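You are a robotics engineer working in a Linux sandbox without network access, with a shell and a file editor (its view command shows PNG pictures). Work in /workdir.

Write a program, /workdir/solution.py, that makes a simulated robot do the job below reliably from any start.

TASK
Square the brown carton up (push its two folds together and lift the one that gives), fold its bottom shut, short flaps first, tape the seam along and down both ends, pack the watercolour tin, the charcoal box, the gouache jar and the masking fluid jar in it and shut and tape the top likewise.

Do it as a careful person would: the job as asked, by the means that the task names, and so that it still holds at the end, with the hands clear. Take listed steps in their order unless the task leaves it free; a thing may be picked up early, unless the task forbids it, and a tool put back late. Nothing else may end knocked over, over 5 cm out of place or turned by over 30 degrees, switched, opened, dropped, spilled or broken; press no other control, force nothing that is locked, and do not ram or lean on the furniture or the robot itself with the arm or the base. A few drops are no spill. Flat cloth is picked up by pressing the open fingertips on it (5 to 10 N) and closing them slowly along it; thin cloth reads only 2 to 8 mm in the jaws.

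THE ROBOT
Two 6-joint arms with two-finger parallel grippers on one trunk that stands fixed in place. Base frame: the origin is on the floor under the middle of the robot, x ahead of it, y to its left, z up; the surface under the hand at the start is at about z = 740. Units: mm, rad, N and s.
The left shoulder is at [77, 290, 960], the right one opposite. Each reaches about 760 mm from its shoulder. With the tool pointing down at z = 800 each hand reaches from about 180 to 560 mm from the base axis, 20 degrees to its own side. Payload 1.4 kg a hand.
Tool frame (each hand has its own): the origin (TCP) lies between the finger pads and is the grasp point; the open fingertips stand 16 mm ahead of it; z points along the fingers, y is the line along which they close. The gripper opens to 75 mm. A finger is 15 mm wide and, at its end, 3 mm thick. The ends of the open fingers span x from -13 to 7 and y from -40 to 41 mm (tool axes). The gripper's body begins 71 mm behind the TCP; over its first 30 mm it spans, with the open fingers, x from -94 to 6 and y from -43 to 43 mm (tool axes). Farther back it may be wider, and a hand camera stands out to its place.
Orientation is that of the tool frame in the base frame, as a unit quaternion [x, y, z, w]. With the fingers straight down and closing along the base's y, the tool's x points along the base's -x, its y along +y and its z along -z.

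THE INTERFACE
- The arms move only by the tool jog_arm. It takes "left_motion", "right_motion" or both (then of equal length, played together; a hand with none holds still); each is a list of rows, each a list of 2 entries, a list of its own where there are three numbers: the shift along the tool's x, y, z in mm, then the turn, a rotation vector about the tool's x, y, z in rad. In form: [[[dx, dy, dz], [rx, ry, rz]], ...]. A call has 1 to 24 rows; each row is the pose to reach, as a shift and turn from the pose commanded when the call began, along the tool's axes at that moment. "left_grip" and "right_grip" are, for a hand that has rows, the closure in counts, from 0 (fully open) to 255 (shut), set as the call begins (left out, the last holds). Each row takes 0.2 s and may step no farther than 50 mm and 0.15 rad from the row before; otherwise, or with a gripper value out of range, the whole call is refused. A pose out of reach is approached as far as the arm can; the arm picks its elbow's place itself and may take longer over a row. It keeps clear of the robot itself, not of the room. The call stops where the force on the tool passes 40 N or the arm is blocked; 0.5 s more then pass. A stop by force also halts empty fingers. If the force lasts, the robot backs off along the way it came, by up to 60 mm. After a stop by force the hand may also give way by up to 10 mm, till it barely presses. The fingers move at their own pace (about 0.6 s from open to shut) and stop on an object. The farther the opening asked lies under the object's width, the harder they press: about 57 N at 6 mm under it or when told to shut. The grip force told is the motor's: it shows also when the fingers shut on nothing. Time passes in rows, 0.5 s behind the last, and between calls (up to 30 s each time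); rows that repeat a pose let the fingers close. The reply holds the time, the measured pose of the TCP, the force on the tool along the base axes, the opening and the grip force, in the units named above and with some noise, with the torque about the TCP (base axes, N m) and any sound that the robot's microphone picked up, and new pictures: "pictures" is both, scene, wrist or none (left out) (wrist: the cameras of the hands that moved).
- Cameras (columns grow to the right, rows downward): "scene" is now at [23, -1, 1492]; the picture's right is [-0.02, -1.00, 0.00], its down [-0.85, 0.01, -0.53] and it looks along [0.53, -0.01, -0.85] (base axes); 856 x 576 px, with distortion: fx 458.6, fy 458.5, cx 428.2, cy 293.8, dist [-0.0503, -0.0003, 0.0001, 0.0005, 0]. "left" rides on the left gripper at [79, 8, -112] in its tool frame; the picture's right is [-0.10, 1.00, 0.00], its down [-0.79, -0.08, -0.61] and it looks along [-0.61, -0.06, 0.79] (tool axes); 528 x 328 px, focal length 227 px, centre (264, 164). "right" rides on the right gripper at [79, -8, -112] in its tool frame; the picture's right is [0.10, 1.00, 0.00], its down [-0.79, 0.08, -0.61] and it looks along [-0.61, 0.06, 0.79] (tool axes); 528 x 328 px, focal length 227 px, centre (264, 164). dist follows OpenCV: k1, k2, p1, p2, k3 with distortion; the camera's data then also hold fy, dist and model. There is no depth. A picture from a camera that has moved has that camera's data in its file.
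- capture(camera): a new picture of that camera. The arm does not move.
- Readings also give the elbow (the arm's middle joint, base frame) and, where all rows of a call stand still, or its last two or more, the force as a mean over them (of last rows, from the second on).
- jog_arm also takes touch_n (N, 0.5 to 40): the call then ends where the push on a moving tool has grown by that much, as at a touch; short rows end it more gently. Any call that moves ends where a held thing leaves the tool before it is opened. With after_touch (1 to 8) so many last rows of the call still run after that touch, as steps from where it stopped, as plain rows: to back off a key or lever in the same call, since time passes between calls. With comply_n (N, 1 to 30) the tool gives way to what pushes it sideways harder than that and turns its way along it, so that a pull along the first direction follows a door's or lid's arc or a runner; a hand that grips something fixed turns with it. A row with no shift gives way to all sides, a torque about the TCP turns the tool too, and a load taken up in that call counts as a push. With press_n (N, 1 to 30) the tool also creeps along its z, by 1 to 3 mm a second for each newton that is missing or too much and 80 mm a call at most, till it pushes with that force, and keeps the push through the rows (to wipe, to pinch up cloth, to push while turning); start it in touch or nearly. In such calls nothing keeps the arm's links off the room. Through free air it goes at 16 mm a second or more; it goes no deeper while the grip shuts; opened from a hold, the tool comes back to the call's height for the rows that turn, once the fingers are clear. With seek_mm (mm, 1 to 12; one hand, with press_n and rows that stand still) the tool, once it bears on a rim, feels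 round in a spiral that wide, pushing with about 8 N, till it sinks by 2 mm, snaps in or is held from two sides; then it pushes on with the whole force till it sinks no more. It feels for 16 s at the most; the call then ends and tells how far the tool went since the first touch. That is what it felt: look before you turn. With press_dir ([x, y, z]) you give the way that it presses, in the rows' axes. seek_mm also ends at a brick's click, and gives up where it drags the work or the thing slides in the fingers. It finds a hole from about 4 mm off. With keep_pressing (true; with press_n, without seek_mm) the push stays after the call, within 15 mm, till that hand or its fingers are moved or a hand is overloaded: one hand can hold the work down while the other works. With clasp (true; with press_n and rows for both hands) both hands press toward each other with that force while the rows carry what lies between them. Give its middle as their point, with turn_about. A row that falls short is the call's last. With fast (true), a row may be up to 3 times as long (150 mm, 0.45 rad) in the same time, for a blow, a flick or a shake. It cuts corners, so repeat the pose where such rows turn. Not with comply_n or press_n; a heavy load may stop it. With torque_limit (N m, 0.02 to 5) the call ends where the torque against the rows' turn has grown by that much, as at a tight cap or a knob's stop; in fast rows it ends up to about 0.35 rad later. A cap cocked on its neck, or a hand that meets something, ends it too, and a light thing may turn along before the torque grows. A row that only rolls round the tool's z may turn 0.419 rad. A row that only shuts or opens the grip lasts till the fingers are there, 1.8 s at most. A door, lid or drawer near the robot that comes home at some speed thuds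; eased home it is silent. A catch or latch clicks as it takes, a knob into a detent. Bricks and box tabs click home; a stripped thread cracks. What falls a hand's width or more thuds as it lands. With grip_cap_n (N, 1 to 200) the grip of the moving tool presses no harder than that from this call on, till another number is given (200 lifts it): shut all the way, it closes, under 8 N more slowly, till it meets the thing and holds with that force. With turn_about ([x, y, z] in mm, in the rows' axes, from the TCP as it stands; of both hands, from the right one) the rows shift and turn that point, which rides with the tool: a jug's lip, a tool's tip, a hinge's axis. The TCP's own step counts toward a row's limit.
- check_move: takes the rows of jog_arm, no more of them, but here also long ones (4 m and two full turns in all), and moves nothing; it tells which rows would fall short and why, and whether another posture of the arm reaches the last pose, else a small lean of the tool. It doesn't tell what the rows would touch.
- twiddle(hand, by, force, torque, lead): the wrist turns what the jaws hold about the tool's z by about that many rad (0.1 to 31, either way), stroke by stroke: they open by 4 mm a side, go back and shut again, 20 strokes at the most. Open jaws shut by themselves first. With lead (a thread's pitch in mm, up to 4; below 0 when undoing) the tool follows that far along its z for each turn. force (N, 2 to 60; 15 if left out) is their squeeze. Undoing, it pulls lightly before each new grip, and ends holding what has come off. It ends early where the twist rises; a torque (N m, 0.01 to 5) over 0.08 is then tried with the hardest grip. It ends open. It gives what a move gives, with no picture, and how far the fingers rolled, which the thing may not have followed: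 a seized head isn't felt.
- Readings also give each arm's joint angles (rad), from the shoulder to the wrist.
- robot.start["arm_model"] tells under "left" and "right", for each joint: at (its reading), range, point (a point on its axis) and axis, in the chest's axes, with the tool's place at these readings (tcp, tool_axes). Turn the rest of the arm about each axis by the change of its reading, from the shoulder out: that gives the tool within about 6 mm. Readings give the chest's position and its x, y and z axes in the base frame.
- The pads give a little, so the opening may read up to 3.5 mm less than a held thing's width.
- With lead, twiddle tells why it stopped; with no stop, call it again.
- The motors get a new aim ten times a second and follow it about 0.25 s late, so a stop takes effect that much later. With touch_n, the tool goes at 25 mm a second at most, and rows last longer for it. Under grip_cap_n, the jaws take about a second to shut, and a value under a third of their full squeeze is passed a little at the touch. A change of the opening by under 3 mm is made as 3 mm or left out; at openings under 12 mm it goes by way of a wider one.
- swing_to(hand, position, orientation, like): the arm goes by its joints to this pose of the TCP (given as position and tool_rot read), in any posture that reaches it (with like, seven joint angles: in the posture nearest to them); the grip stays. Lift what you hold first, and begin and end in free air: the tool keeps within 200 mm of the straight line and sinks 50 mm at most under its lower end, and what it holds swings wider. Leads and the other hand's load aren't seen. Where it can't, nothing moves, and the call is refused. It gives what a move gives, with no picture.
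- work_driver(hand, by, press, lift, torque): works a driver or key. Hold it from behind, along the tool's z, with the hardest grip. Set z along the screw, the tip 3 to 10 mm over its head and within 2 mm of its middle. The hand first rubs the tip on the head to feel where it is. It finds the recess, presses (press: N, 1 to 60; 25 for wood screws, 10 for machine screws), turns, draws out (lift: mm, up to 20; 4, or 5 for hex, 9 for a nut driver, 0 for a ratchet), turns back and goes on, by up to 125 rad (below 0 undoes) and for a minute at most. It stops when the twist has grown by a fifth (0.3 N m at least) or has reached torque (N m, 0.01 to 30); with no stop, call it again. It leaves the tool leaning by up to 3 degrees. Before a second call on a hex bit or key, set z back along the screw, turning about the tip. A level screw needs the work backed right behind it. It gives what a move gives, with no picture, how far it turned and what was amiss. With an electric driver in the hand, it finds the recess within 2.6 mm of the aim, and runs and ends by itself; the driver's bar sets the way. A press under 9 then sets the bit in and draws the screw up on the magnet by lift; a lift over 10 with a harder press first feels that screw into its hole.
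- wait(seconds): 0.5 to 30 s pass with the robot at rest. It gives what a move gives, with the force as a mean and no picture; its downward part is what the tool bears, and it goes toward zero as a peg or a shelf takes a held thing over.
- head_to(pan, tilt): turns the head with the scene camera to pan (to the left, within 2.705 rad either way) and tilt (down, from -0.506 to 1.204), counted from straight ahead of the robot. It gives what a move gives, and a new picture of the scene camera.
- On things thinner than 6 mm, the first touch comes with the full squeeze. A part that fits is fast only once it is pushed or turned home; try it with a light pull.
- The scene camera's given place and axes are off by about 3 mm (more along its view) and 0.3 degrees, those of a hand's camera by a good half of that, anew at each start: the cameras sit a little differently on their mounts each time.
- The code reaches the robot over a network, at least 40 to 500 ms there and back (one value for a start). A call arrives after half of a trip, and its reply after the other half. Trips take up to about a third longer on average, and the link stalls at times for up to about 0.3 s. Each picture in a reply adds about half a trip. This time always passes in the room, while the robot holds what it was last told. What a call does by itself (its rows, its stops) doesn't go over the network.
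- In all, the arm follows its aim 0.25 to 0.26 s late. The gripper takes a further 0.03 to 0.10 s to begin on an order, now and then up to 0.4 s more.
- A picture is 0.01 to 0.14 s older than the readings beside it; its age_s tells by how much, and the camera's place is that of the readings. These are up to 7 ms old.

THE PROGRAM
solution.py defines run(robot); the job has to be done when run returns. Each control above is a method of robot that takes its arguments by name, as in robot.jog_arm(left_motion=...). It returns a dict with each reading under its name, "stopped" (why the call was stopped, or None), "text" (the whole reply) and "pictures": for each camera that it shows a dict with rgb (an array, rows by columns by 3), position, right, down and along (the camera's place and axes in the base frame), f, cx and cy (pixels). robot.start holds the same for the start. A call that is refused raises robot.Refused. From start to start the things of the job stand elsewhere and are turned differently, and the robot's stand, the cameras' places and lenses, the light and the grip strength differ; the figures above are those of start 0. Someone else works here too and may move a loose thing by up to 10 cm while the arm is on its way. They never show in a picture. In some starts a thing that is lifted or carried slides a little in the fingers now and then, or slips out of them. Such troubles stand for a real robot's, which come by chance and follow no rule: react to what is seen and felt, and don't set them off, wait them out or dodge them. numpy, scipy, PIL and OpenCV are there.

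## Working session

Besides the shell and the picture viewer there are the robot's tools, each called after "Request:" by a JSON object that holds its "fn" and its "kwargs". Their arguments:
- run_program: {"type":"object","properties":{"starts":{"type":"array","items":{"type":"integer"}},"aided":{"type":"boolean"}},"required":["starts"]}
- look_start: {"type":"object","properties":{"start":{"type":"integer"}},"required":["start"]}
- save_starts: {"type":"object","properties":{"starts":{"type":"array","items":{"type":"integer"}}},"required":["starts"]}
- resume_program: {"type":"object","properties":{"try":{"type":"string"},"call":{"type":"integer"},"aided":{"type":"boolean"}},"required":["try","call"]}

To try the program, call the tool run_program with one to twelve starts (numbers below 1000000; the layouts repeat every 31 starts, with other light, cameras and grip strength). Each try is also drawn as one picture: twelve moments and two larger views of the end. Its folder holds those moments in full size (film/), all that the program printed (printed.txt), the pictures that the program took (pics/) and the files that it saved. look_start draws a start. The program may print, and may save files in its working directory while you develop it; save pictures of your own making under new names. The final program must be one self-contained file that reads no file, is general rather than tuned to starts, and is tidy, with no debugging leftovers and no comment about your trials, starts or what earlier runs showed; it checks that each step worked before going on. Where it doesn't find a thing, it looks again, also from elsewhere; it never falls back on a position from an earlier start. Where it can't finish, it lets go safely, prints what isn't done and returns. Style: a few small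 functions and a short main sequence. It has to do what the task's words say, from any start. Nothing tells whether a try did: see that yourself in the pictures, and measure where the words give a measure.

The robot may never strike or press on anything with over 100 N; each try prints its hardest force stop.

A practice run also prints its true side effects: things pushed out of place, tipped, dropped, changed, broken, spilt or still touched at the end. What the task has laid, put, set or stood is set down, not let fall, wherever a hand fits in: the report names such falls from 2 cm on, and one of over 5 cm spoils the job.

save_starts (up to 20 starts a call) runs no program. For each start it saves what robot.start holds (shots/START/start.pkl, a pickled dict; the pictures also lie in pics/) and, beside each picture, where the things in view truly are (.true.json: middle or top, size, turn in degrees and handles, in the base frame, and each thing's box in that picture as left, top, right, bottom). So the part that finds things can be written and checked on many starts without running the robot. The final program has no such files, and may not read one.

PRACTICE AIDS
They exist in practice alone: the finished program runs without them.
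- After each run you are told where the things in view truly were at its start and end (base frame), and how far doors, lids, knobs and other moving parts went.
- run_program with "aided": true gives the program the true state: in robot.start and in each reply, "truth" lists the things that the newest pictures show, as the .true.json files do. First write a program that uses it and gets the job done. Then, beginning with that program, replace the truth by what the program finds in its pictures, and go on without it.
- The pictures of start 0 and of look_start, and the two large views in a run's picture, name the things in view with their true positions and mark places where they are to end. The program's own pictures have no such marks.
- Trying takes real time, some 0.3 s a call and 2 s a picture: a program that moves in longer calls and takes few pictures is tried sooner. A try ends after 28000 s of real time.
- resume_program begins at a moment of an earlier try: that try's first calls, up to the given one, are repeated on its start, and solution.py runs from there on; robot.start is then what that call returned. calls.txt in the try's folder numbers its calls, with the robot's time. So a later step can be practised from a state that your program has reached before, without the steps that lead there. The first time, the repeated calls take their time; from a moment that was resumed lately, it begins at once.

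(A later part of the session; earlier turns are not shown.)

```bash
cd /workdir; cat src/a_math.py src/b_arm.py
```

```text
import itertools

import cv2
import numpy as np
from scipy.spatial.transform import Rotation

TABLE = 740.0
X, Y, UP = np.eye(3)


class Trouble(Exception):
    """A step did not go as it should."""


# ---------------------------------------------------------------- poses (4 x 4, mm)

def unit(v):
    return np.asarray(v, float) / np.linalg.norm(v)


def shift(x=0.0, y=0.0, z=0.0):
    T = np.eye(4)
    T[:3, 3] = x, y, z
    return T


def spin(axis, angle):
    """Turn about a coordinate axis, in rad; an array of angles gives an array of poses."""
    c, s = np.cos(angle), np.sin(angle)
    i, j = (axis + 1) % 3, (axis + 2) % 3
    T = np.zeros(np.shape(angle) + (4, 4))
    T[..., axis, axis] = T[..., 3, 3] = 1
    T[..., i, i] = T[..., j, j] = c
    T[..., j, i], T[..., i, j] = s, -s
    return T


def Rx(degrees):
    return spin(0, np.radians(degrees))


def Ry(degrees):
    return spin(1, np.radians(degrees))


def Rz(degrees):
    return spin(2, np.radians(degrees))


def sin(degrees):
    return np.sin(np.radians(degrees))


def cos(degrees):
    return np.cos(np.radians(degrees))


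def turn(vector):
    T = np.eye(4)
    T[:3, :3] = Rotation.from_rotvec(vector).as_matrix()
    return T


def turn_of(T):
    return Rotation.from_matrix(T[:3, :3]).as_rotvec()


def pointing(z, x=None, y=None):
    """Orientation with the given z axis, and its x (or y) axis as near as can be to the given one."""
    z = unit(z)
    x = np.cross(y, z) if x is None else np.asarray(x, float)
    x = unit(x - z * (x @ z))
    T = np.eye(4)
    T[:3, :3] = np.column_stack([x, np.cross(z, x), z])
    return T


def heading(azimuth, pitch):
    """Direction with this azimuth, pitched down."""
    return np.array([cos(pitch) * cos(azimuth), cos(pitch) * sin(azimuth), -sin(pitch)])


def lean(ahead, left, x=-X):
    """Orientation that points down, and by these angles ahead and to the left."""
    return pointing([sin(ahead) / cos(ahead), sin(left) / cos(left), -1], x=x)


def fingertip(frame, point, orientation, contact=(0, 0, 16)):
    """The tool's pose that puts a point of the fingers at a point of a frame."""
    return frame @ shift(*point) @ orientation @ shift(*np.negative(contact))


def at(T, points):
    return np.asarray(points, float) @ T[:3, :3].T + T[:3, 3]


def inv(T):
    return np.linalg.inv(T)


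def up(T, height):
    return shift(z=height) @ T


def blend(A, B, s):
    T = A @ turn(s * turn_of(inv(A) @ B))
    T[:3, 3] = A[:3, 3] + s * (B[:3, 3] - A[:3, 3])
    return T


def apart(A, B):
    """Distance (mm) and angle (rad) between two poses."""
    return np.linalg.norm(A[:3, 3] - B[:3, 3]), np.linalg.norm(turn_of(inv(A) @ B))


def near(A, B, distance, angle):
    return max(np.divide(apart(A, B), (distance, angle))) < 1


def spot(x, y, yaw=0.0):
    """A frame on the table."""
    return shift(x, y, TABLE) @ Rz(yaw)


def yaw_of(T):
    return np.degrees(np.arctan2(T[1, 0], T[0, 0]))


def wrap(angle, period=360):
    return (angle + period / 2) % period - period / 2


class Box:
    """A block given by a frame and its extent along that frame's axes."""

    def __init__(self, frame, xs, ys, zs):
        self.frame, self.span = frame, np.sort([xs, ys, zs]).astype(float)

    def corners(self):
        return at(self.frame, list(itertools.product(*self.span)))

    def distance(self, points):
        local = (points - self.frame[:3, 3]) @ self.frame[:3, :3]
        out = np.maximum(self.span[:, 0] - local, local - self.span[:, 1])
        return np.linalg.norm(np.maximum(out, 0), axis=-1) + np.minimum(out.max(-1), 0)


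# ---------------------------------------------------------------- the arms

LIMITS = np.array([[-2.583, 3.019], [-1.535, 2.059], [0.3, 3.054], [-1.535, 1.535], [0.035, 3.106], [-2.059, 2.059]])
STRAIGHT = np.arctan2(60, 245)
STIFFNESS = np.array([80, 80, 80, 10, 10, 10.0])
FRICTION = np.array([5, 20, 14, 11, 9, 10]) * 1e-3
TIP = np.array([0, 0, 14.0])
ASIDE = np.array([-1.05, 0.15, 1.55, 1.2, 1.571, 0.0])


def links(side, q):
    """Frames of the six joints and of the tool. side is +1 for the left arm, -1 for the right."""
    q = np.moveaxis(np.asarray(q, float), -1, 0)
    steps = [shift(60, 300 * side, 960) @ spin(2, -side * q[0]), shift(20) @ spin(1, q[1]),
             shift(z=264) @ spin(1, q[2] - np.pi / 2), shift(245, 0, 60) @ spin(1, q[3]),
             shift(74) @ spin(2, side * (q[4] - np.pi / 2)), spin(0, -side * q[5]), Ry(90) @ shift(44, 0, 166.3)]
    return list(itertools.accumulate(steps, np.matmul))


def joints(side, T):
    """Joint angles for a tool pose. Where the arm is too short, its elbow bends backward by 0.01 rad for each mm."""
    wrist = at(T, [-44, 0, -166.3]) - [60, 300 * side, 960]
    yaw = np.arctan2(wrist[1], wrist[0])
    M = spin(2, -yaw) @ T @ Ry(-90)
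    swing, pitch = np.arcsin(np.clip(M[1, 0], -1, 1)), np.arctan2(-M[2, 0], M[0, 0])
    N = spin(2, -swing) @ spin(1, -pitch) @ M
    r, h = np.hypot(*wrist[:2]) - 20 - 74 * np.cos(pitch), wrist[2] + 74 * np.sin(pitch)
    fore = np.hypot(245, 60)
    c = (r * r + h * h - 264 ** 2 - fore ** 2) / (2 * 264 * fore)
    bend = np.arccos(max(c, -1)) if c < 1 else (264 + fore - np.hypot(r, h)) / 100
    q1 = np.arctan2(r, h) - np.arctan2(fore * np.sin(bend), 264 + fore * np.cos(bend))
    q2 = bend + STRAIGHT
    return np.array([-side * yaw, q1, q2, pitch - q1 - q2 + np.pi / 2, np.pi / 2 + side * swing,
                     -side * np.arctan2(N[2, 1], N[1, 1])])


def torques(side, q, force, point):
    """Joint torques (N m) that go with a force at a point given in the tool's frame."""
    frames = links(side, q)
    axes = [-side * UP, Y, Y, Y, side * UP, -side * X]
    where = at(frames[-1], point)
    return np.array([F[:3, :3] @ a @ np.cross(where - F[:3, 3], force) for F, a in zip(frames, axes)]) / 1000


class Arm:
    """One arm: maps true poses to commands, allowing for its calibration, friction and softness."""

    def __init__(self, name):
        self.name, self.side = name, 1 if name == "left" else -1
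        self.offset, self.base = np.zeros(6), np.eye(4)
        self.camera = self.tint = None
        self.held, self.grasp, self.barred = None, np.eye(4), []

    def read(self, reply):
        self.q = np.delete(reply[self.name + "_joint angles"], 2)
        self.width, self.squeeze = reply[self.name + "_width"], reply[self.name + "_grip_force"]

    def anchor(self):
        """Take the measured pose as the commanded one, as the robot does after a stop."""
        self.command = links(self.side, self.q)[-1]

    def rest(self):
        """Give up the goal and the push, and go on from where the hand is."""
        self.want, self.goal, self.point = self.q, self.pose, TIP
        self.sense, self.bias, self.push = np.zeros(6), np.zeros(6), np.zeros(3)

    def frames(self, q):
        return [self.base @ F for F in links(self.side, q + self.offset)]

    @property
    def pose(self):
        return self.frames(self.q)[-1]

    def solve(self, T):
        return joints(self.side, inv(self.base) @ T) - self.offset

    def slack(self, T):
        """How far a pose keeps from the joints' limits (rad) and from full stretch (dm); negative if out of reach."""
        q = self.solve(T)
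        bend, above = q[2] + self.offset[2] - STRAIGHT, q - LIMITS[:, 0]
        above[2] = 0.02 + (5.16 * (1 - np.cos(bend / 2)) if bend > 0 else bend)
        return min(above.min(), (LIMITS[:, 1] - q).min())

    def eased(self, T):
        """The pose, turned about the fingertips as little as it takes to bring it within reach."""
        axes = [unit(axis) for axis in itertools.product((-1, 0, 1), repeat=3) if any(axis)]
        for _ in range(8):
            if self.slack(T) > 0.03:
                break
            T = max((T @ shift(*TIP) @ turn(0.05 * axis) @ shift(*-TIP) for axis in axes), key=self.slack)
        return T

    def aim(self, T):
        """The pose to command next so that the tool gets to T, pushing as told."""
        if self.slack(T) < -0.06:
            raise Trouble(f"the {self.name} hand can't reach {T[:3, 3].round()}")
        q = self.solve(T)
        self.sense = np.clip(self.sense + (q - self.want) / 0.003, -1, 1)
        self.bias = self.bias * np.exp(-np.abs(q - self.want) / 0.15)
        self.want, self.goal = q, T
        torque = torques(self.side, q, self.push, self.point)
        if self.held:
            torque += torques(self.side, q, self.held.weight * UP, at(inv(self.grasp), self.held.middle))
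        q = q + self.bias + FRICTION * self.sense + torque / STIFFNESS
        q = np.clip(q, LIMITS[:, 0] + 0.004, LIMITS[:, 1] - 0.004)
        return links(self.side, q)[-1]

    def correct(self):
        error = self.want - self.q
        large = np.abs(error) > np.array([2, 2, 2, 4, 4, 6]) * 1e-3
        self.sense = np.where(large, np.sign(error), self.sense)
        self.bias = self.bias + error * large

    def balls(self, q):
        """Centres and radii of balls that cover the arm, the hand and its load."""
        w, s = self.width / 2, self.side
        finger = [(-3, w + 3, 8, 10), (-9, w + 6, -12, 16), (-18, w + 9, -36, 24), (-18, w + 6, -64, 26),
                  (-64, w + 6, -68, 28), (-72, 22, -80, 24)]
        hand = finger + [(x, -y, z, r) for x, y, z, r in finger]
        hand += [(*at(inv(self.grasp), ball[:3]), ball[3]) for ball in (self.held.bulk if self.held else [])]
        hand += [(-44, 0, -115, 35), (-44, 0, -165, 35), (10, 0, -108, 16), (45, 0, -114, 16), (90, 8 * s, -120, 23)]
        parts = {1: [(0, 0, z, 45) for z in (0, 70, 140, 200, 264)],
                 2: [(x, 0, 60, 42) for x in (30, 90, 145, 195, 245)],
                 3: [(74, 0, 66, 42), (20, 0, 50, 36)], 6: hand}
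        frames = self.frames(q)
        centres = [np.array(b)[:, :3] @ np.swapaxes(frames[i][..., :3, :3], -1, -2) + frames[i][..., None, :3, 3]
                   for i, b in parts.items()]
        return np.concatenate(centres, -2), np.concatenate([np.array(b)[:, 3] for b in parts.values()])

    def clearance(self, q, boxes, other=None, other_q=None):
        """Least distance from the boxes and from the other arm, for each of the postures."""
        centres, radii = self.balls(q)
        gaps = [(box.distance(centres[..., 3:, :]) - radii[3:]).min(-1) for box in boxes]
        if other:
            theirs, sizes = other.balls(other.q if other_q is None else other_q)
            between = np.linalg.norm(centres[..., :, None, :] - theirs[..., None, :, :], axis=-1)
            gaps.append((between - radii[:, None] - sizes).min((-1, -2)))
        return np.min(gaps, 0)


def line(postures, step=0.05):
    """Closely spaced postures along straight lines through the given ones."""
    legs = [np.linspace(a, b, 2 + int(np.abs((b - a) * [1.5, 1.5, 1.5, 1, 1, 0.6]).max() / step))[1:]
            for a, b in zip(postures, postures[1:])]
    return np.vstack([postures[0], *legs])


def plan(arm, goal, boxes, other, margin=22):
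    """A way in joint space that keeps clear of the boxes and the other arm."""
    start = arm.want
    ends = arm.clearance(np.array([start, goal]), boxes, other)

    def free(way):
        q = line(way)
        need = np.minimum(margin, np.minimum(ends[0] - 2 + 25 * np.linalg.norm(q - start, axis=1),
                                             ends[1] - 2 + 25 * np.linalg.norm(q - goal, axis=1)))
        return all((arm.clearance(q[k], boxes, other) >= need[k]).all() for k in (np.s_[2::5], np.s_[:]))

    def retreats(q):
        T = arm.frames(q)[-1]
        poses = [up(T @ shift(z=-back), rise) for back, rise in ((0, 30), (0, 60), (60, 0), (40, 80), (0, 140))]
        return [[]] + [[arm.solve(P)] for P in poses if arm.slack(P) > 0]

    def cost(way):
        highest = max(arm.frames(q)[-1][2, 3] for q in way) if arm.held else 0
        return np.linalg.norm(np.diff(way, axis=0), axis=1).sum() + highest / 60

    random = np.random.default_rng(0)
    middles = [[]] + [[np.clip(start + (goal - start) * random.random() + random.normal(0, spread, 6),
                               LIMITS[:, 0] + 0.1, LIMITS[:, 1] - 0.1)] for spread in np.linspace(0.1, 0.7, 60)]
    ways = [[start, *a, *m, *b, goal] for a in retreats(start) if free([start, *a, *a[:1], start])
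            for b in retreats(goal) if free([goal, *b, *b[:1], goal]) for m in middles]
    for way in sorted(ways, key=cost):
        if free(way):
            return line(way)
    raise Trouble(f"no free way for the {arm.name} hand")
```

```bash
cd /workdir; cat src/c_rig.py src/d_view.py
```

```text
# ---------------------------------------------------------------- moving

def spaced(ways, step, angle):
    """Fill in poses so that no hand's step is longer than given; all ways end up equally long."""
    count = max(map(len, ways.values()))
    ways = {arm: way + way[-1:] * (count - len(way)) for arm, way in ways.items()}
    rows = {arm: [] for arm in ways}
    for i in range(count - 1):
        parts = max(max(np.divide(apart(*way[i:i + 2]), (step, angle))) for way in ways.values())
        parts = max(1, int(np.ceil(parts - 1e-6)))
        for arm, way in ways.items():
            rows[arm] += [blend(way[i], way[i + 1], (j + 1) / parts) for j in range(parts)]
    return rows


class Rig:
    """The robot with its two arms, and what is known of the room."""

    def __init__(self, robot):
        self.robot, self.heard = robot, []
        self.left, self.right = self.arms = Arm("left"), Arm("right")
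        self.fixed = [Box(np.eye(4), (-100, 1500), (-1500, 1500), (0, TABLE)),
                      Box(np.eye(4), (-200, 160), (-215, 215), (0, 885)),
                      Box(np.eye(4), (-100, -10), (-70, 70), (0, 1600)),
                      *(Box(np.eye(4), (0, 115), (235 * side, 365 * side), (0, 1000)) for side in (1, -1))]
        self.things, self.head, self.tint = the_things(), np.eye(4), None
        self.front = self.left_edge = self.back = self.work = self.gun_home = None
        self.known = set()
        for arm in self.arms:
            arm.read(robot.start)
            arm.anchor()
            arm.rest()
            arm.camera = inv(arm.pose) @ camera_of(robot.start["pictures"][arm.name])

    @property
    def carton(self):
        return self.things["carton"]

    @property
    def gun(self):
        return self.things["tape gun"]

    def both(self, value):
        """A value for each arm, given as a function of its side."""
        return {arm: value(arm.side) for arm in self.arms}

    def other(self, arm):
        return self.right if arm is self.left else self.left

    def boxes(self, but=()):
        return self.fixed + [box for name in sorted(self.known - set(but)) for box in self.things[name].boxes()]

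    def call(self, control, **arguments):
        try:
            reply = getattr(self.robot, control)(**arguments)
        except self.robot.Refused as refusal:
            raise Trouble(f"a call was refused: {refusal}") from None
        self.heard += [sound.strip() for sound in (reply.get("heard") or "").split(",") if sound]
        if "left_width" in reply:
            for arm in self.arms:
                arm.read(reply)
        return reply

    def look(self, arm=None):
        """A view from a hand's camera, or from the head's."""
        name = arm.name if arm else "scene"
        picture = self.call("capture", camera=name)["pictures"][name]
        camera = arm.pose @ arm.camera if arm else camera_of(picture) @ self.head
        view = View(picture, camera, self.arms, (arm or self).tint)
        (arm or self).tint = view.tint
        return view

    def send(self, commands, grips=None, **options):
        rows = spaced({arm: [arm.command] + way for arm, way in commands.items()}, 49, 0.148)
        for arm, width in (grips or {}).items():
            options[arm.name + "_grip"] = round(255 * (1 - width / 75))
        for first in range(0, max(map(len, rows.values())), 24):
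            for arm, way in rows.items():
                steps = [inv(arm.command) @ T for T in way[first:first + 24]]
                options[arm.name + "_motion"] = [[T[:3, 3].tolist(), turn_of(T).tolist()] for T in steps]
                arm.command = way[first:first + 24][-1]
            reply = self.call("jog_arm", **options)
            why = reply["stopped"] or next((key for key in reply if "out of reach" in key or "short" in key), None)
            if why:
                for arm in rows:
                    arm.anchor()
                if "blocked" in why and all(near(arm.pose, arm.goal, 16, 0.1) for arm in rows):
                    return
                for arm in rows:
                    arm.barred += [arm.goal] * ("left the tool" not in why)
                raise Trouble(f"a move ended early: {why}")

    def move(self, ways, push=None, step=25, angle=0.09, hold=1, settle=0, grips=None):
        """Straight lines through the poses (one, or a list) of each arm, while its push goes over to the given one."""
        ways = spaced({arm: [arm.goal] + (way if isinstance(way, list) else [way]) for arm, way in ways.items()},
                      step, angle)
        changes = {arm: (push or {}).get(arm, arm.push) - arm.push for arm in ways}
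        count = max(max(len(ways[arm]), int(np.linalg.norm(changes[arm]) / 4)) for arm in ways)
        commands = {arm: [] for arm in ways}
        for arm, way in ways.items():
            for T in way + way[-1:] * (count - len(way)):
                arm.push = arm.push + changes[arm] / count
                commands[arm].append(arm.aim(T))
        self.send({arm: way + way[-1:] * hold for arm, way in commands.items()}, grips)
        for _ in range(settle):
            for arm in ways:
                arm.correct()
            self.send({arm: [arm.aim(arm.goal)] * 2 for arm in ways})

    def relax(self, ways, **options):
        """Move on, and stop pushing."""
        self.move(ways, dict.fromkeys(ways, np.zeros(3)), **options)

    def grip(self, widths):
        self.move({arm: arm.goal for arm in widths}, hold=3, grips=widths)

    def travel(self, goals, grips=None, **options):
        """Go through free air to a pose or a posture for each arm, round whatever is in the way."""
        postures = {}
        for arm, goal in goals.items():
            if goal.ndim == 2 and arm.slack(goal) < -0.06:
                raise Trouble(f"the {arm.name} hand can't reach {goal[:3, 3].round()}")
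            postures[arm] = arm.solve(goal) if goal.ndim == 2 else goal
            arm.push, arm.width = np.zeros(3), max(arm.width, (grips or {}).get(arm, 0))
        if len(goals) == 2:
            ways = {arm: plan(arm, q, self.boxes(), None) for arm, q in postures.items()}
            count = max(map(len, ways.values()))
            ways = {arm: way[np.linspace(0, len(way) - 1, count).round().astype(int)] for arm, way in ways.items()}
            gaps = self.left.clearance(ways[self.left], [], self.right, ways[self.right])
            if gaps.min() >= min(22, gaps[0] - 2, gaps[-1] - 2):
                return self.follow(ways, grips=grips, **options)
        for arm in sorted(goals, key=lambda a: -a.clearance(postures[a], [], self.other(a))):
            grip = {arm: grips[arm]} if arm in (grips or {}) else None
            self.follow({arm: plan(arm, postures[arm], self.boxes(), self.other(arm))}, grips=grip, **options)

    def stand_aside(self):
        if any(np.abs(arm.want - ASIDE).max() > 0.05 for arm in self.arms):
            self.travel({arm: ASIDE for arm in self.arms})

    def confirm(self, arm):
        """Tell the robot outright which pose is commanded, since rows only count from there."""
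        self.call("swing_to", hand=arm.name, position=arm.command[:3, 3].tolist(),
                  orientation=Rotation.from_matrix(arm.command[:3, :3]).as_quat().tolist(),
                  like=np.insert(arm.q, 2, 0).tolist())

    def follow(self, ways, **options):
        poses = {arm: arm.frames(way)[-1] for arm, way in ways.items()}
        count, kept = max(map(len, ways.values())), [0]
        for i in range(1, count - 1):
            if any(max(np.divide(apart(way[kept[-1]], way[i + 1]), (44, 0.13))) > 1 for way in poses.values()):
                kept.append(i)
        self.move({arm: list(way[kept[1:] + [-1]]) for arm, way in poses.items()}, None, 46, 0.14, **options)


# ---------------------------------------------------------------- seeing

def camera_of(picture):
    T = shift(*picture["position"])
    T[:3, :3] = np.column_stack([picture["right"], picture["down"], picture["along"]])
    return T


class View:
    """A picture, with its camera's pose and its colours as seen against the table's."""

    def __init__(self, picture, camera, arms, tint=None):
        self.lens = {key: picture[key] for key in ("f", "fy", "cx", "cy", "dist") if picture.get(key) is not None}
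        self.camera = camera
        red, green, blue = np.moveaxis(np.log(cv2.GaussianBlur(np.float32(picture["rgb"]), (0, 0), 0.6) + 6), -1, 0)
        warm, greenish = red - blue, green - (red + blue) / 2
        self.hidden = np.zeros(warm.shape, np.uint8)
        for arm in arms:
            self.hide(*arm.balls(arm.q))
        self.tint = self.table_tint(warm, greenish) if tint is None else tint
        warm, greenish, light = warm - self.tint[0], greenish - self.tint[1], (red + green + blue) / 3
        light = light - np.median(light)
        self.colours = {"card": np.clip((warm - 0.16) / 0.4, 0, 1) * (greenish > -0.12),
                        "warm": warm,
                        "not blue": np.clip(warm, -0.6, 0.1) / 0.8 + light / 2,
                        "light": light / 0.9,
                        "paper": light / 0.6 + np.clip(warm, 0, 0.25) / 0.4,
                        "yellow": np.clip((greenish - 0.12) / 0.25, 0, 1),
                        "pink": np.clip((-greenish - 0.04) / 0.12, 0, 1) * (warm < 0.95),
                        "red": np.clip((-greenish - 0.05) / 0.3, 0, 1)}

    def table_tint(self, warm, greenish):
        points = np.stack([*np.mgrid[380:600:10, -600:120:10], np.full((22, 72), TABLE)], -1)
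        pixels = self.project(points)[self.visible(self.project(points))]
        warm, greenish = self.sample(warm, pixels), self.sample(greenish, pixels)
        bare = warm < np.percentile(warm, 30)
        return np.median(warm[bare]), np.median(greenish[bare])

    def project(self, points, camera=None):
        local = at(inv(self.camera if camera is None else camera), points)
        depth = np.maximum(local[..., 2], 10)
        x, y = np.clip(local[..., 0] / depth, -20, 20), np.clip(local[..., 1] / depth, -20, 20)
        k1, k2, p1, p2, k3 = self.lens.get("dist", np.zeros(5))
        r = np.minimum(x * x + y * y, 2.5)
        gain = 1 + r * (k1 + r * (k2 + r * k3))
        x, y = x * gain + 2 * p1 * x * y + p2 * (r + 2 * x * x), y * gain + p1 * (r + 2 * y * y) + 2 * p2 * x * y
        f = self.lens["f"]
        return np.stack([self.lens["cx"] + f * x, self.lens["cy"] + self.lens.get("fy", f) * y], -1) - 0.5

    def hide(self, centres, radii):
        around = np.array([(cos(a), sin(a), 0) for a in range(0, 360, 30)])
        for centre, radius in zip(centres, radii):
            sight = centre - self.camera[:3, 3]
            if sight @ self.camera[:3, 2] > radius + 5:
                rim = centre + 1.1 * radius * at(pointing(sight, x=self.camera[:3, 0]), around)
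                cv2.fillConvexPoly(self.hidden, cv2.convexHull(np.int32(self.project(rim))), 1)

    @staticmethod
    def sample(image, pixels):
        grid = np.float32(pixels).reshape(len(pixels), -1, 2)
        values = cv2.remap(image, grid, None, cv2.INTER_LINEAR, borderMode=cv2.BORDER_REPLICATE)
        return values.reshape(pixels.shape[:-1])

    def visible(self, pixels):
        inside = ((pixels > 2) & (pixels < np.array(self.hidden.shape[::-1]) - 3)).all(-1)
        return inside & (self.sample(self.hidden, pixels) == 0)

    def plan_view(self, colour, xs, ys, height):
        """The colour as it lies on a level plane (rows along x), and where that is in sight."""
        points = np.stack(np.broadcast_arrays(xs[:, None], ys[None], height), -1)
        pixels = self.project(points)
        return self.sample(self.colours[colour], pixels), self.visible(pixels)


def outline(view, camera, parts):
    """Places on the silhouette of convex parts: two corners' numbers, a share between them, the outward normal."""
    first, hulls, places = 0, [], []
    for part in parts:
        pixels = np.float32(view.project(part, camera))
        order = cv2.convexHull(pixels, returnPoints=False)[:, 0]
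        along = np.roll(pixels[order], -1, 0) - pixels[order]
        lengths = np.linalg.norm(along, axis=1) + 1e-6
        normals = along[:, ::-1] * [1, -1] / lengths[:, None]
        hulls.append((normals, (normals * pixels[order]).sum(1)))
        for i, j, length, normal in zip(order, np.roll(order, -1), lengths, normals):
            count = int(min(length / 5 + (0.6 if len(part) > 8 else 0), 30))
            places += [(first + i, first + j, (k + 0.5) / count, *normal) for k in range(count)]
        first += len(part)
    places = np.array(places).reshape(-1, 5)
    outside = view.project(points_at(parts, places), camera) + 1.5 * places[:, 3:]
    covered = np.any([(outside @ normals.T < offsets).all(1) for normals, offsets in hulls], 0)
    return places[~covered]


def points_at(parts, places):
    corners, share = np.vstack(parts), places[:, 2:3]
    return corners[places[:, 0].astype(int)] * (1 - share) + corners[places[:, 1].astype(int)] * share


def edges(view, camera, parts, colour, reach):
    """Seek the colour's edge near the silhouette. Gives the places in sight, the edge's pixels and where it shows."""
    places = outline(view, camera, parts)
    pixels = view.project(points_at(parts, places), camera)
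    if len(places):
        seen = view.visible(pixels)
        places, pixels = places[seen], pixels[seen]
    if not len(places):
        return places, pixels, np.zeros(0, bool)
    offsets = np.arange(-reach - 2.5, reach + 2.6, 0.5)
    profile = view.sample(view.colours[colour], pixels[:, None] + offsets[:, None] * places[:, None, 3:])
    step = sum(profile[:, 5 - k:-5 - k] - profile[:, 5 + k:profile.shape[1] - 5 + k] for k in (2, 3, 4)) / 3
    offsets = offsets[5:-5]
    best = (np.minimum(step, 1.5) - 0.3 * np.abs(offsets) / reach).argmax(1)
    weights = np.maximum(step, 0) ** 3 * (np.abs(offsets - offsets[best, None]) <= 2) + 1e-9
    found = pixels + ((weights * offsets).sum(1) / weights.sum(1))[:, None] * places[:, 3:]
    return places, found, (step[np.arange(len(best)), best] > 0.4) & view.visible(found)


def fit(scene, guess, spread, reaches, start=None):
    """Adjust numbers till silhouettes lie on their edges. scene(numbers) lists (view, camera, parts, colour).

    Gives the numbers and, for each entry of the scene, how many places match and how many are in sight."""
    guess, spread = np.array(guess, float), np.array(spread, float)
    numbers, free = np.array(guess if start is None else start), np.flatnonzero(spread)
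    for reach in reaches:
        matches = [edges(*entry, reach) for entry in scene(numbers)]

        def misses(values):
            return [((view.project(points_at(parts, places[good]), camera) - found[good]) * places[good, 3:]).sum(1)
                    for (view, camera, parts, _), (places, found, good) in zip(scene(values), matches)]

        miss = np.concatenate(misses(numbers))
        slopes = np.array([np.concatenate(misses(numbers + 0.01 * spread[i] * (np.arange(len(guess)) == i))) - miss
                           for i in free]).T / 0.01
        change = np.zeros(len(free))
        for scale in np.geomspace(reach, max(0.7, reach / 8), 6):
            weighted = slopes.T * 0.25 / (1 + ((miss + slopes @ change) / scale) ** 2)
            change = np.linalg.solve(weighted @ slopes + np.eye(len(free)),
                                     -weighted @ miss - (numbers - guess)[free] / spread[free])
        numbers[free] += change * spread[free]
    return numbers, [((np.abs(m) < 2).sum(), len(match[0])) for m, match in zip(misses(numbers), matches)]


def table_edges(view):
    """The x of the table's front edge and the y of its left edge."""
    def first_line(xs, ys, axis):
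        maps = [view.plan_view(colour, xs, ys, TABLE)[0] for colour in ("light", "paper")]
        steps = sum(np.abs(np.take(m, range(3, m.shape[axis]), axis) - np.take(m, range(m.shape[axis] - 3), axis))
                    for m in maps)
        lines = np.percentile(steps, 35, axis=1 - axis)
        first = np.argmax(lines > 0.12 + 2 * np.median(lines[:20]))
        return (xs, ys)[axis][first + 2 + lines[first:first + 4].argmax()]

    front = first_line(np.arange(440, 130, -2.0), np.arange(-640, 90, 5.0), 0)
    return front, first_line(np.arange(front + 20, front + 560, 5.0), np.arange(60, 480, 2.0), 1)


def clutter_edge(view, front, start):
    """The y, to the right of a start, at which the wooden things on the table begin."""
    ys = np.arange(start, start - 200, -4.0)
    wood = view.plan_view("card", np.arange(front + 60, front + 380, 4.0), ys, TABLE)[0] > 0.5
    return ys[np.argmax(np.r_[wood.mean(0)[:-1] > 0.12, True])]


def search(view, thing, yaws, low, high):
    """Slide and turn the thing's silhouette between two corners on the table; gives the best x, y and yaw."""
    eye, cell = view.camera[:3, 3], thing.blur / 2
    state = thing.state.copy()
    level = np.vstack(thing.parts(state))[:, 2].mean()
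    stencils = []
    for state[2] in yaws:
        stencils.append([((eye + (p - eye) * ((level - eye[2]) / (p[:, 2:] - eye[2])))[:, :2] - state[:2]) / cell
                         for p in thing.parts(state)])
    half = int(min(max(np.abs(np.vstack(s)).max() for s in stencils), 200)) + 6
    xs, ys = (np.arange(a - half * cell, b + (half + 1) * cell, cell) for a, b in zip(low, high))
    image, seen = view.plan_view(thing.colour, xs, ys, level)
    filled = cv2.GaussianBlur(image * seen, (0, 0), 4) / (cv2.GaussianBlur(np.float32(seen), (0, 0), 4) + 1e-3)
    image = np.where(seen, image, filled)
    best = []
    for yaw, polygons in zip(yaws, stencils):
        mask = np.zeros((2 * half + 1,) * 2, np.float32)
        for polygon in polygons:
            cv2.fillConvexPoly(mask, cv2.convexHull(np.int32((polygon[:, ::-1] + half) * 16)), 1, shift=4)
        mask -= cv2.GaussianBlur(mask, (0, 0), 2)
        score = cv2.matchTemplate(image, mask / np.abs(mask).sum(), cv2.TM_CCORR)
        i, j = np.unravel_index(score.argmax(), score.shape)
        best.append((score[i, j], xs[i + half], ys[j + half], yaw))
    return max(best)[1:]
```

```bash
cd /workdir; cat src/e_things.py src/f_find.py
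```

```text
# ---------------------------------------------------------------- the things on the table

def ring(x, y, z, radius):
    return np.array([(x + radius * cos(a), y + radius * sin(a), z) for a in range(0, 360, 20)])


def patch(xs, ys, z):
    return np.array([(x, y, z) for x in xs for y in ys], float)


class Thing:
    """Something on the table: its state begins with x, y and yaw; its marks are convex parts of one colour."""

    def __init__(self, name, colour, marks, blocks, period, blur):
        self.name, self.colour, self.marks, self.blocks = name, colour, marks, blocks
        self.period, self.blur = period, blur
        self.state, self.level = np.array([450.0, -100, 0]), 0
        self.spread = 20, 20, 10 if period else 0

    @property
    def frame(self):
        return up(spot(*self.state[:3]), self.level)

    def expect(self, frame):
        self.state = np.r_[frame[:2, 3], yaw_of(frame), self.state[3:]]

    def parts(self, state):
        return [at(up(spot(*state[:3]), self.level), mark) for mark in self.marks]

    def boxes(self):
        return [Box(self.frame, *block) for block in self.blocks]


class Item(Thing):
    """A thing to pack. Its length lies along its x; a jar has no period."""

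    def __init__(self, name, length, width, height, colour, label=None):
        mark = patch((-label[0] / 2, label[0] / 2), (-label[1] / 2, label[1] / 2), height) if label else None
        marks = [mark] if label else [np.vstack([ring(0, 0, z, 21.3) for z in (height - 13.5, height)])]
        block = (-length / 2, length / 2), (-width / 2, width / 2), (0, height)
        super().__init__(name, colour, marks, [block], 180 if label else 0, 4)
        self.width, self.height, self.weight, self.middle = width, height, 0.8, (0, 0, height / 2)
        self.rim = patch(np.linspace(-length / 2, length / 2, 5), (-width / 2, width / 2), 5)
        self.bulk = [(x * (length - width) / 2, 0, height / 2, 0.6 * width) for x in (-1, 0, 1)]

    def ways_to_hold(self):
        """Where fingers may take it: the way they come from, the place along it, and a twist and a tilt."""
        if self.period:
            twists = (0, -14, 14) + (-28, 28) * (self.width < 45)
            return [(Rz(azimuth) @ shift(along), abs(along) / 40, twist, tilt) for azimuth in (0, 180)
                    for along in (0, -20, 20, -38, 38) for twist in twists for tilt in (0, -12, 12)]
        return [(Rz(azimuth), 0, 0, tilt) for azimuth in range(0, 360, 15) for tilt in (0, -12, 12)]


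class Gun(Thing):
    """The tape gun. It lies on its side, with the handle toward its -x."""

    ROLLER = np.array([141.5, -50.5, 29])

    def __init__(self):
        handle = Box(np.eye(4), (-151, -24), (-27, -8.5), (11.5, 42.5))
        blocks = ((-20, 92), (-46, 64), (0, 58)), ((-153, -20), (-29, -6), (0, 46)), ((60, 155), (-64, -15), (0, 58))
        super().__init__("tape gun", "red", [ring(36.3, 9.3, 52.5, 36), handle.corners()], blocks, 360, 8)
        self.width, self.height, self.weight, self.middle = 22.5, 39, 3.2, (20, 0, 29)
        self.bulk = [(36 + x, 9 + y, 29, 36) for x in (-20, 20) for y in (-20, 20)]
        self.bulk += [(125, -42, 29, 34), (-60, -17, 27, 20), (-135, -17, 27, 20)]

    def ways_to_hold(self):
        return [(shift(-72, -17.5), 0, 0, 0), (shift(-52, -17.5), 0.3, 0, 0)]


class Carton(Thing):
    """State: x, y, yaw and its shape. That is the angle between its walls; how far the flaps at its near or upper end
    are folded in (the short ones at +y and -y, the long one at +x or on top, the other long one); and the quarter
    turns that it has been tipped: 0 it lies, 1 its bottom is up, 2 it lies taped, 3 it stands on its bottom."""

    LENGTH, WIDTH, FLAP, BOARD = 200, 140, 70, 3.6

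    def __init__(self):
        super().__init__("carton", "card", [], [], 180, 10)
        self.state = np.array([450.0, -200, 0, 2, 0, 0, 0, 0, 0])

    def middle(self, state):
        """The height of the walls' middle."""
        return {1: 121, 3: 53}.get(state[8], self.WIDTH / 2 * sin(state[3]) + self.BOARD)

    @property
    def top(self):
        """A frame in the middle of the standing carton's upper end, as high as that is when shut."""
        return up(self.frame, self.middle(self.state) + 53)

    def panels(self, state):
        """Walls and flaps. Lying, the tube's axis is the carton's x; standing, its z."""
        side = self.WIDTH * np.array([-cos(state[3]), sin(state[3])])
        b = -(side + [self.LENGTH, 0]) / 2
        a, c, d = b + [self.LENGTH, 0], b + side, -b
        walls = (a, d, 47, state[4]), (c, b, 47, state[5]), (d, c, 51, state[6]), (b, a, 51, state[7])
        half, panels = self.BOARD / 2, []
        for start, end, hinge, fold in walls:
            length = np.linalg.norm(end - start)
            wall = shift(0, *start) @ Rx(np.degrees(np.arctan2(*(end - start)[::-1]))) @ shift(z=-half)
            flap = (0, self.FLAP), (2, length - 2), (-half, half)
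            panels += [(wall, (-hinge, hinge), (0, length), (-half, half)),
                       (wall @ shift(-hinge) @ Ry(180 + fold), *flap),
                       (wall @ shift(hinge) @ Ry(-90 * (state[8] > 1)), *flap)]
        frame = spot(*state[:3]) @ shift(z=self.middle(state)) @ Ry(state[8] % 2 * 90)
        return [Box(frame @ T, *extent) for T, *extent in panels]

    def parts(self, state):
        return [panel.corners() for panel in self.panels(state)]

    def boxes(self):
        return self.panels(self.state)


def the_things():
    things = (Carton(), Gun(), Item("watercolour tin", 115, 50, 22, "not blue", (105, 39.5)),
              Item("charcoal box", 110, 36, 26, "light", (100, 28.5)),
              Item("gouache jar", 45, 45, 42, "yellow"), Item("masking fluid jar", 41, 41, 42, "pink"))
    return {thing.name: thing for thing in things}


ITEMS = "watercolour tin", "charcoal box", "gouache jar", "masking fluid jar"


# ---------------------------------------------------------------- finding things

def match(views, thing, guess, spread):
    """Fit a thing to the views; gives its state and the share of its outline that matches."""
    state, counts = fit(lambda x: [(view, view.camera, thing.parts(x), thing.colour) for view in views],
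                        guess, np.pad(spread, (0, len(guess) - len(spread))), (12, 8, 5, 3, 3))
    matched, seen = np.sum(counts, 0)
    whole = len(outline(views[0], views[0].camera, thing.parts(state)))
    return state, matched / max(seen, 0.4 * whole, 8)


def sight(rig, name, views, spread=None, reach=130):
    """Update a thing from the views: where it should be, or else within reach of there. Tells how well it matches."""
    thing = rig.things[name]
    spread = thing.spread if spread is None else spread
    state, share = match(views, thing, thing.state, spread) if name in rig.known else (None, 0)
    if share < 0.8 and reach:
        low = np.maximum(thing.state[:2] - reach, (rig.front, -760))
        high = np.minimum(thing.state[:2] + reach, (rig.front + 470, rig.left_edge - 10))
        yaws = thing.state[2] + (np.arange(-thing.period / 2, thing.period / 2, 4) if thing.period else np.zeros(1))
        guess = np.r_[search(views[0], thing, yaws, low, high), thing.state[3:]]
        state, share = max((state, share), match(views, thing, guess, spread), key=lambda result: result[1])
    if share < 0.62:
        return 0
    thing.state = state
    rig.known.add(name)
    return share


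def refresh(rig):
    """Look whether anything on the table has moved."""
    view = rig.look()
    for name, thing in rig.things.items():
        if name != "carton" and not thing.level:
            sight(rig, name, [view])


def judge(rig, *shapes):
    """Find the carton, and tell which of the shapes fits it best; the first is the likeliest."""
    rig.stand_aside()
    carton, view, place, results = rig.carton, rig.look(), rig.carton.state[:3], []
    for shape in shapes:
        carton.state = np.r_[place, shape]
        share = sight(rig, "carton", [view], (20, 20, 10, 6 * (shape[0] > 10)), reach=250)
        results.append((share * (1 if results else 1.04), carton.state))
        spy(rig, "judge", (share, *carton.state))
    best = int(np.argmax([share for share, _ in results]))
    share, carton.state = results[best]
    if not share:
        find(rig, "carton")
    return best


def find(rig, name, spread=None):
    """Look for a thing: from the head, then with the arms out of the way, then from the hands."""
    if not sight(rig, name, [rig.look()], spread):
        rig.stand_aside()
        if not sight(rig, name, [rig.look()], spread, reach=600):
            middle = np.r_[rig.things[name].state[:2], TABLE]
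            for arm in rig.arms:
                for posture in outlooks(rig, arm, middle, 2):
                    rig.travel({arm: posture})
                    if sight(rig, name, [rig.look(arm)], spread, reach=300):
                        return rig.things[name]
                rig.travel({arm: ASIDE})
            raise Trouble(f"the {name} can't be found")
    return rig.things[name]


def approach(rig, name, choose, grips=None, spread=None):
    """Go to the poses that choose() gives first, and look from there; starts anew if the thing has moved."""
    thing = rig.things[name]
    for _ in range(4):
        choice = choose()
        before = thing.frame
        widths = grips if isinstance(grips, dict) else {arm: grips for arm in choice[0] if grips is not None}
        rig.travel(choice[0], widths, hold=2)
        views = [rig.look(arm) for arm, goal in choice[0].items() if goal is not ASIDE] + [rig.look()]
        if not sight(rig, name, views, spread, reach=0):
            find(rig, name, spread)
        if near(before, thing.frame, 12, 0.15):
            return choice
        spy(rig, "moved", (name, apart(before, thing.frame)))
    raise Trouble(f"the {name} doesn't stay where it is seen")


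def outlooks(rig, arm, middle, count):
    """Postures, as unlike as can be, in which the hand's camera looks at a point from its own side."""
    random, found = np.random.default_rng(1), []
    for distance in np.linspace(270, 720, 2500):
        way = heading(random.uniform(-110, 30) * arm.side, random.uniform(35, 88))
        eye = shift(*(middle - way * distance)) @ pointing(way, x=np.cross(UP, way))
        T = eye @ Rz(random.uniform(-100, 100)) @ Rx(-8) @ inv(arm.camera)
        if arm.slack(T) > 0.2 and 850 < T[2, 3] < 1080:
            found.append(arm.solve(T))
    found = np.array(found)
    centres, radii = arm.balls(found)
    own_side = (arm.side * (centres[..., 1] - np.clip(middle[1], -120, 0)) - radii).min(-1) > 15
    found = found[own_side & (arm.clearance(found, rig.boxes()) > 45)][:90]
    chosen = list(found[:1])
    while 0 < len(chosen) < count:
        chosen.append(found[np.linalg.norm(found[:, None] - chosen, axis=2).min(1).argmax()])
    order = [arm.q]
    while chosen:
        order.append(chosen.pop(int(np.linalg.norm(chosen - order[-1], axis=1).argmin())))
    return order[1:]


def face_carton(view, carton):
    """Turn the flat carton's frame so that its +y points to the fold next to the slits in its upper side."""
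    def brightness(y):
        strips = [[(x, y + dy, 11) for x in (-105, -90, -75, -60, 60, 75, 90, 105)] for dy in range(-8, 9)]
        return view.sample(view.colours["light"], view.project(at(carton.frame, strips))).mean(1).min()

    carton.state[2] = wrap(carton.state[2] + 180 * (brightness(-33) < brightness(33)))


def survey(rig):
    """Find the table, the leaflet that stands on it, and the things of the job."""
    rig.stand_aside()
    rig.call("head_to", pan=-0.08, tilt=1.0)
    view = rig.look()
    rig.front, rig.left_edge = table_edges(view)
    leaflet = Thing("leaflet", "paper", [np.vstack([patch([0], (-210, 210), 0), patch([150], (-210, 210), 265)])], [], 360, 10)
    leaflet.state[:2] = rig.front + 400, -200
    sheet = spot(*search(view, leaflet, np.arange(-24, 25, 2), (rig.front + 300, -450), (rig.front + 520, 0)))
    rig.fixed.append(Box(sheet @ Ry(29.5), (-4, 200), (-215, 215), (-10, 310)))
    rig.back = at(sheet, patch([0], (-210, 210), 0))[:, 0].min()
    rig.gun.state[1] = -500
    for name in rig.things:
        if not sight(rig, name, [view], reach=450):
            find(rig, name)
    face_carton(view, rig.carton)
    rig.gun_home = rig.gun.frame
    clutter = clutter_edge(view, rig.front, rig.gun_home[1, 3] - 135)
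    rig.fixed.append(Box(np.eye(4), (rig.front + 85, 1200), (-1500, clutter + 15), (0, 930)))
    rig.work = spot(max(410, rig.front + 70), np.clip(rig.gun_home[1, 3] + 420, -125, -40))
    return view


def calibrate(rig, head_view):
    """Fit the arms' joint offsets and the cameras' mounts to views of the things from many postures."""
    middle, shots = np.r_[rig.carton.state[:2], TABLE], []
    for postures in zip(*(outlooks(rig, arm, middle, 6) for arm in rig.arms)):
        rig.travel(dict(zip(rig.arms, postures)), hold=4)
        shots += [(rig.look(arm), arm, arm.q) for arm in rig.arms]
    things = list(rig.things.values())

    def nudge(x):
        return shift(*x[:3]) @ turn(x[3:])

    def own(x, arm):
        return np.split(x[6:21] if arm is rig.left else x[21:36], (6, 9))

    def scene(x, count):
        cameras = [(head_view, head_view.camera @ nudge(x[:6]))]
        for view, arm, q in shots:
            offset, base, mount = own(x, arm)
            cameras.append((view, shift(*base) @ links(arm.side, q + offset)[-1] @ arm.camera @ nudge(mount)))
        parts = [thing.parts(np.r_[x[36 + 3 * i:39 + 3 * i], thing.state[3:]]) for i, thing in enumerate(things[:count])]
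        return [(view, camera, p, thing.colour) for view, camera in cameras for p, thing in zip(parts, things)]

    arm_spread = [0.012, 0.012, 0.015, 0.04, 0.03, 0.05, 10, 4, 3] + [1.5] * 3 + [0.003] * 3
    guess = np.concatenate([np.zeros(36)] + [thing.state[:3] for thing in things])
    spread = np.concatenate([[3, 3, 4] + [0.005] * 3, arm_spread, arm_spread] + [thing.spread for thing in things])
    x, _ = fit(lambda x: scene(x, 1), guess, spread * (np.arange(len(guess)) < 39), (40, 28, 18, 10, 6))
    x, counts = fit(lambda x: scene(x, len(things)), guess, spread, (8, 5, 3, 3), x)
    matched, seen = np.sum(counts[::len(things)], 0)
    if matched < 0.8 * seen:
        raise Trouble("the views of the hands and the head don't agree")
    rig.head = rig.head @ nudge(x[:6])
    for arm in rig.arms:
        arm.offset, base, mount = own(x, arm)
        arm.base, arm.camera = shift(*base), arm.camera @ nudge(mount)
        arm.goal = arm.frames(arm.want)[-1]
    rig.fixed[1].span[0, 1] = 165 + max(0, *(arm.base[0, 3] for arm in rig.arms))
    for i, thing in enumerate(things):
        thing.state[:3] = x[36 + 3 * i:39 + 3 * i]
```

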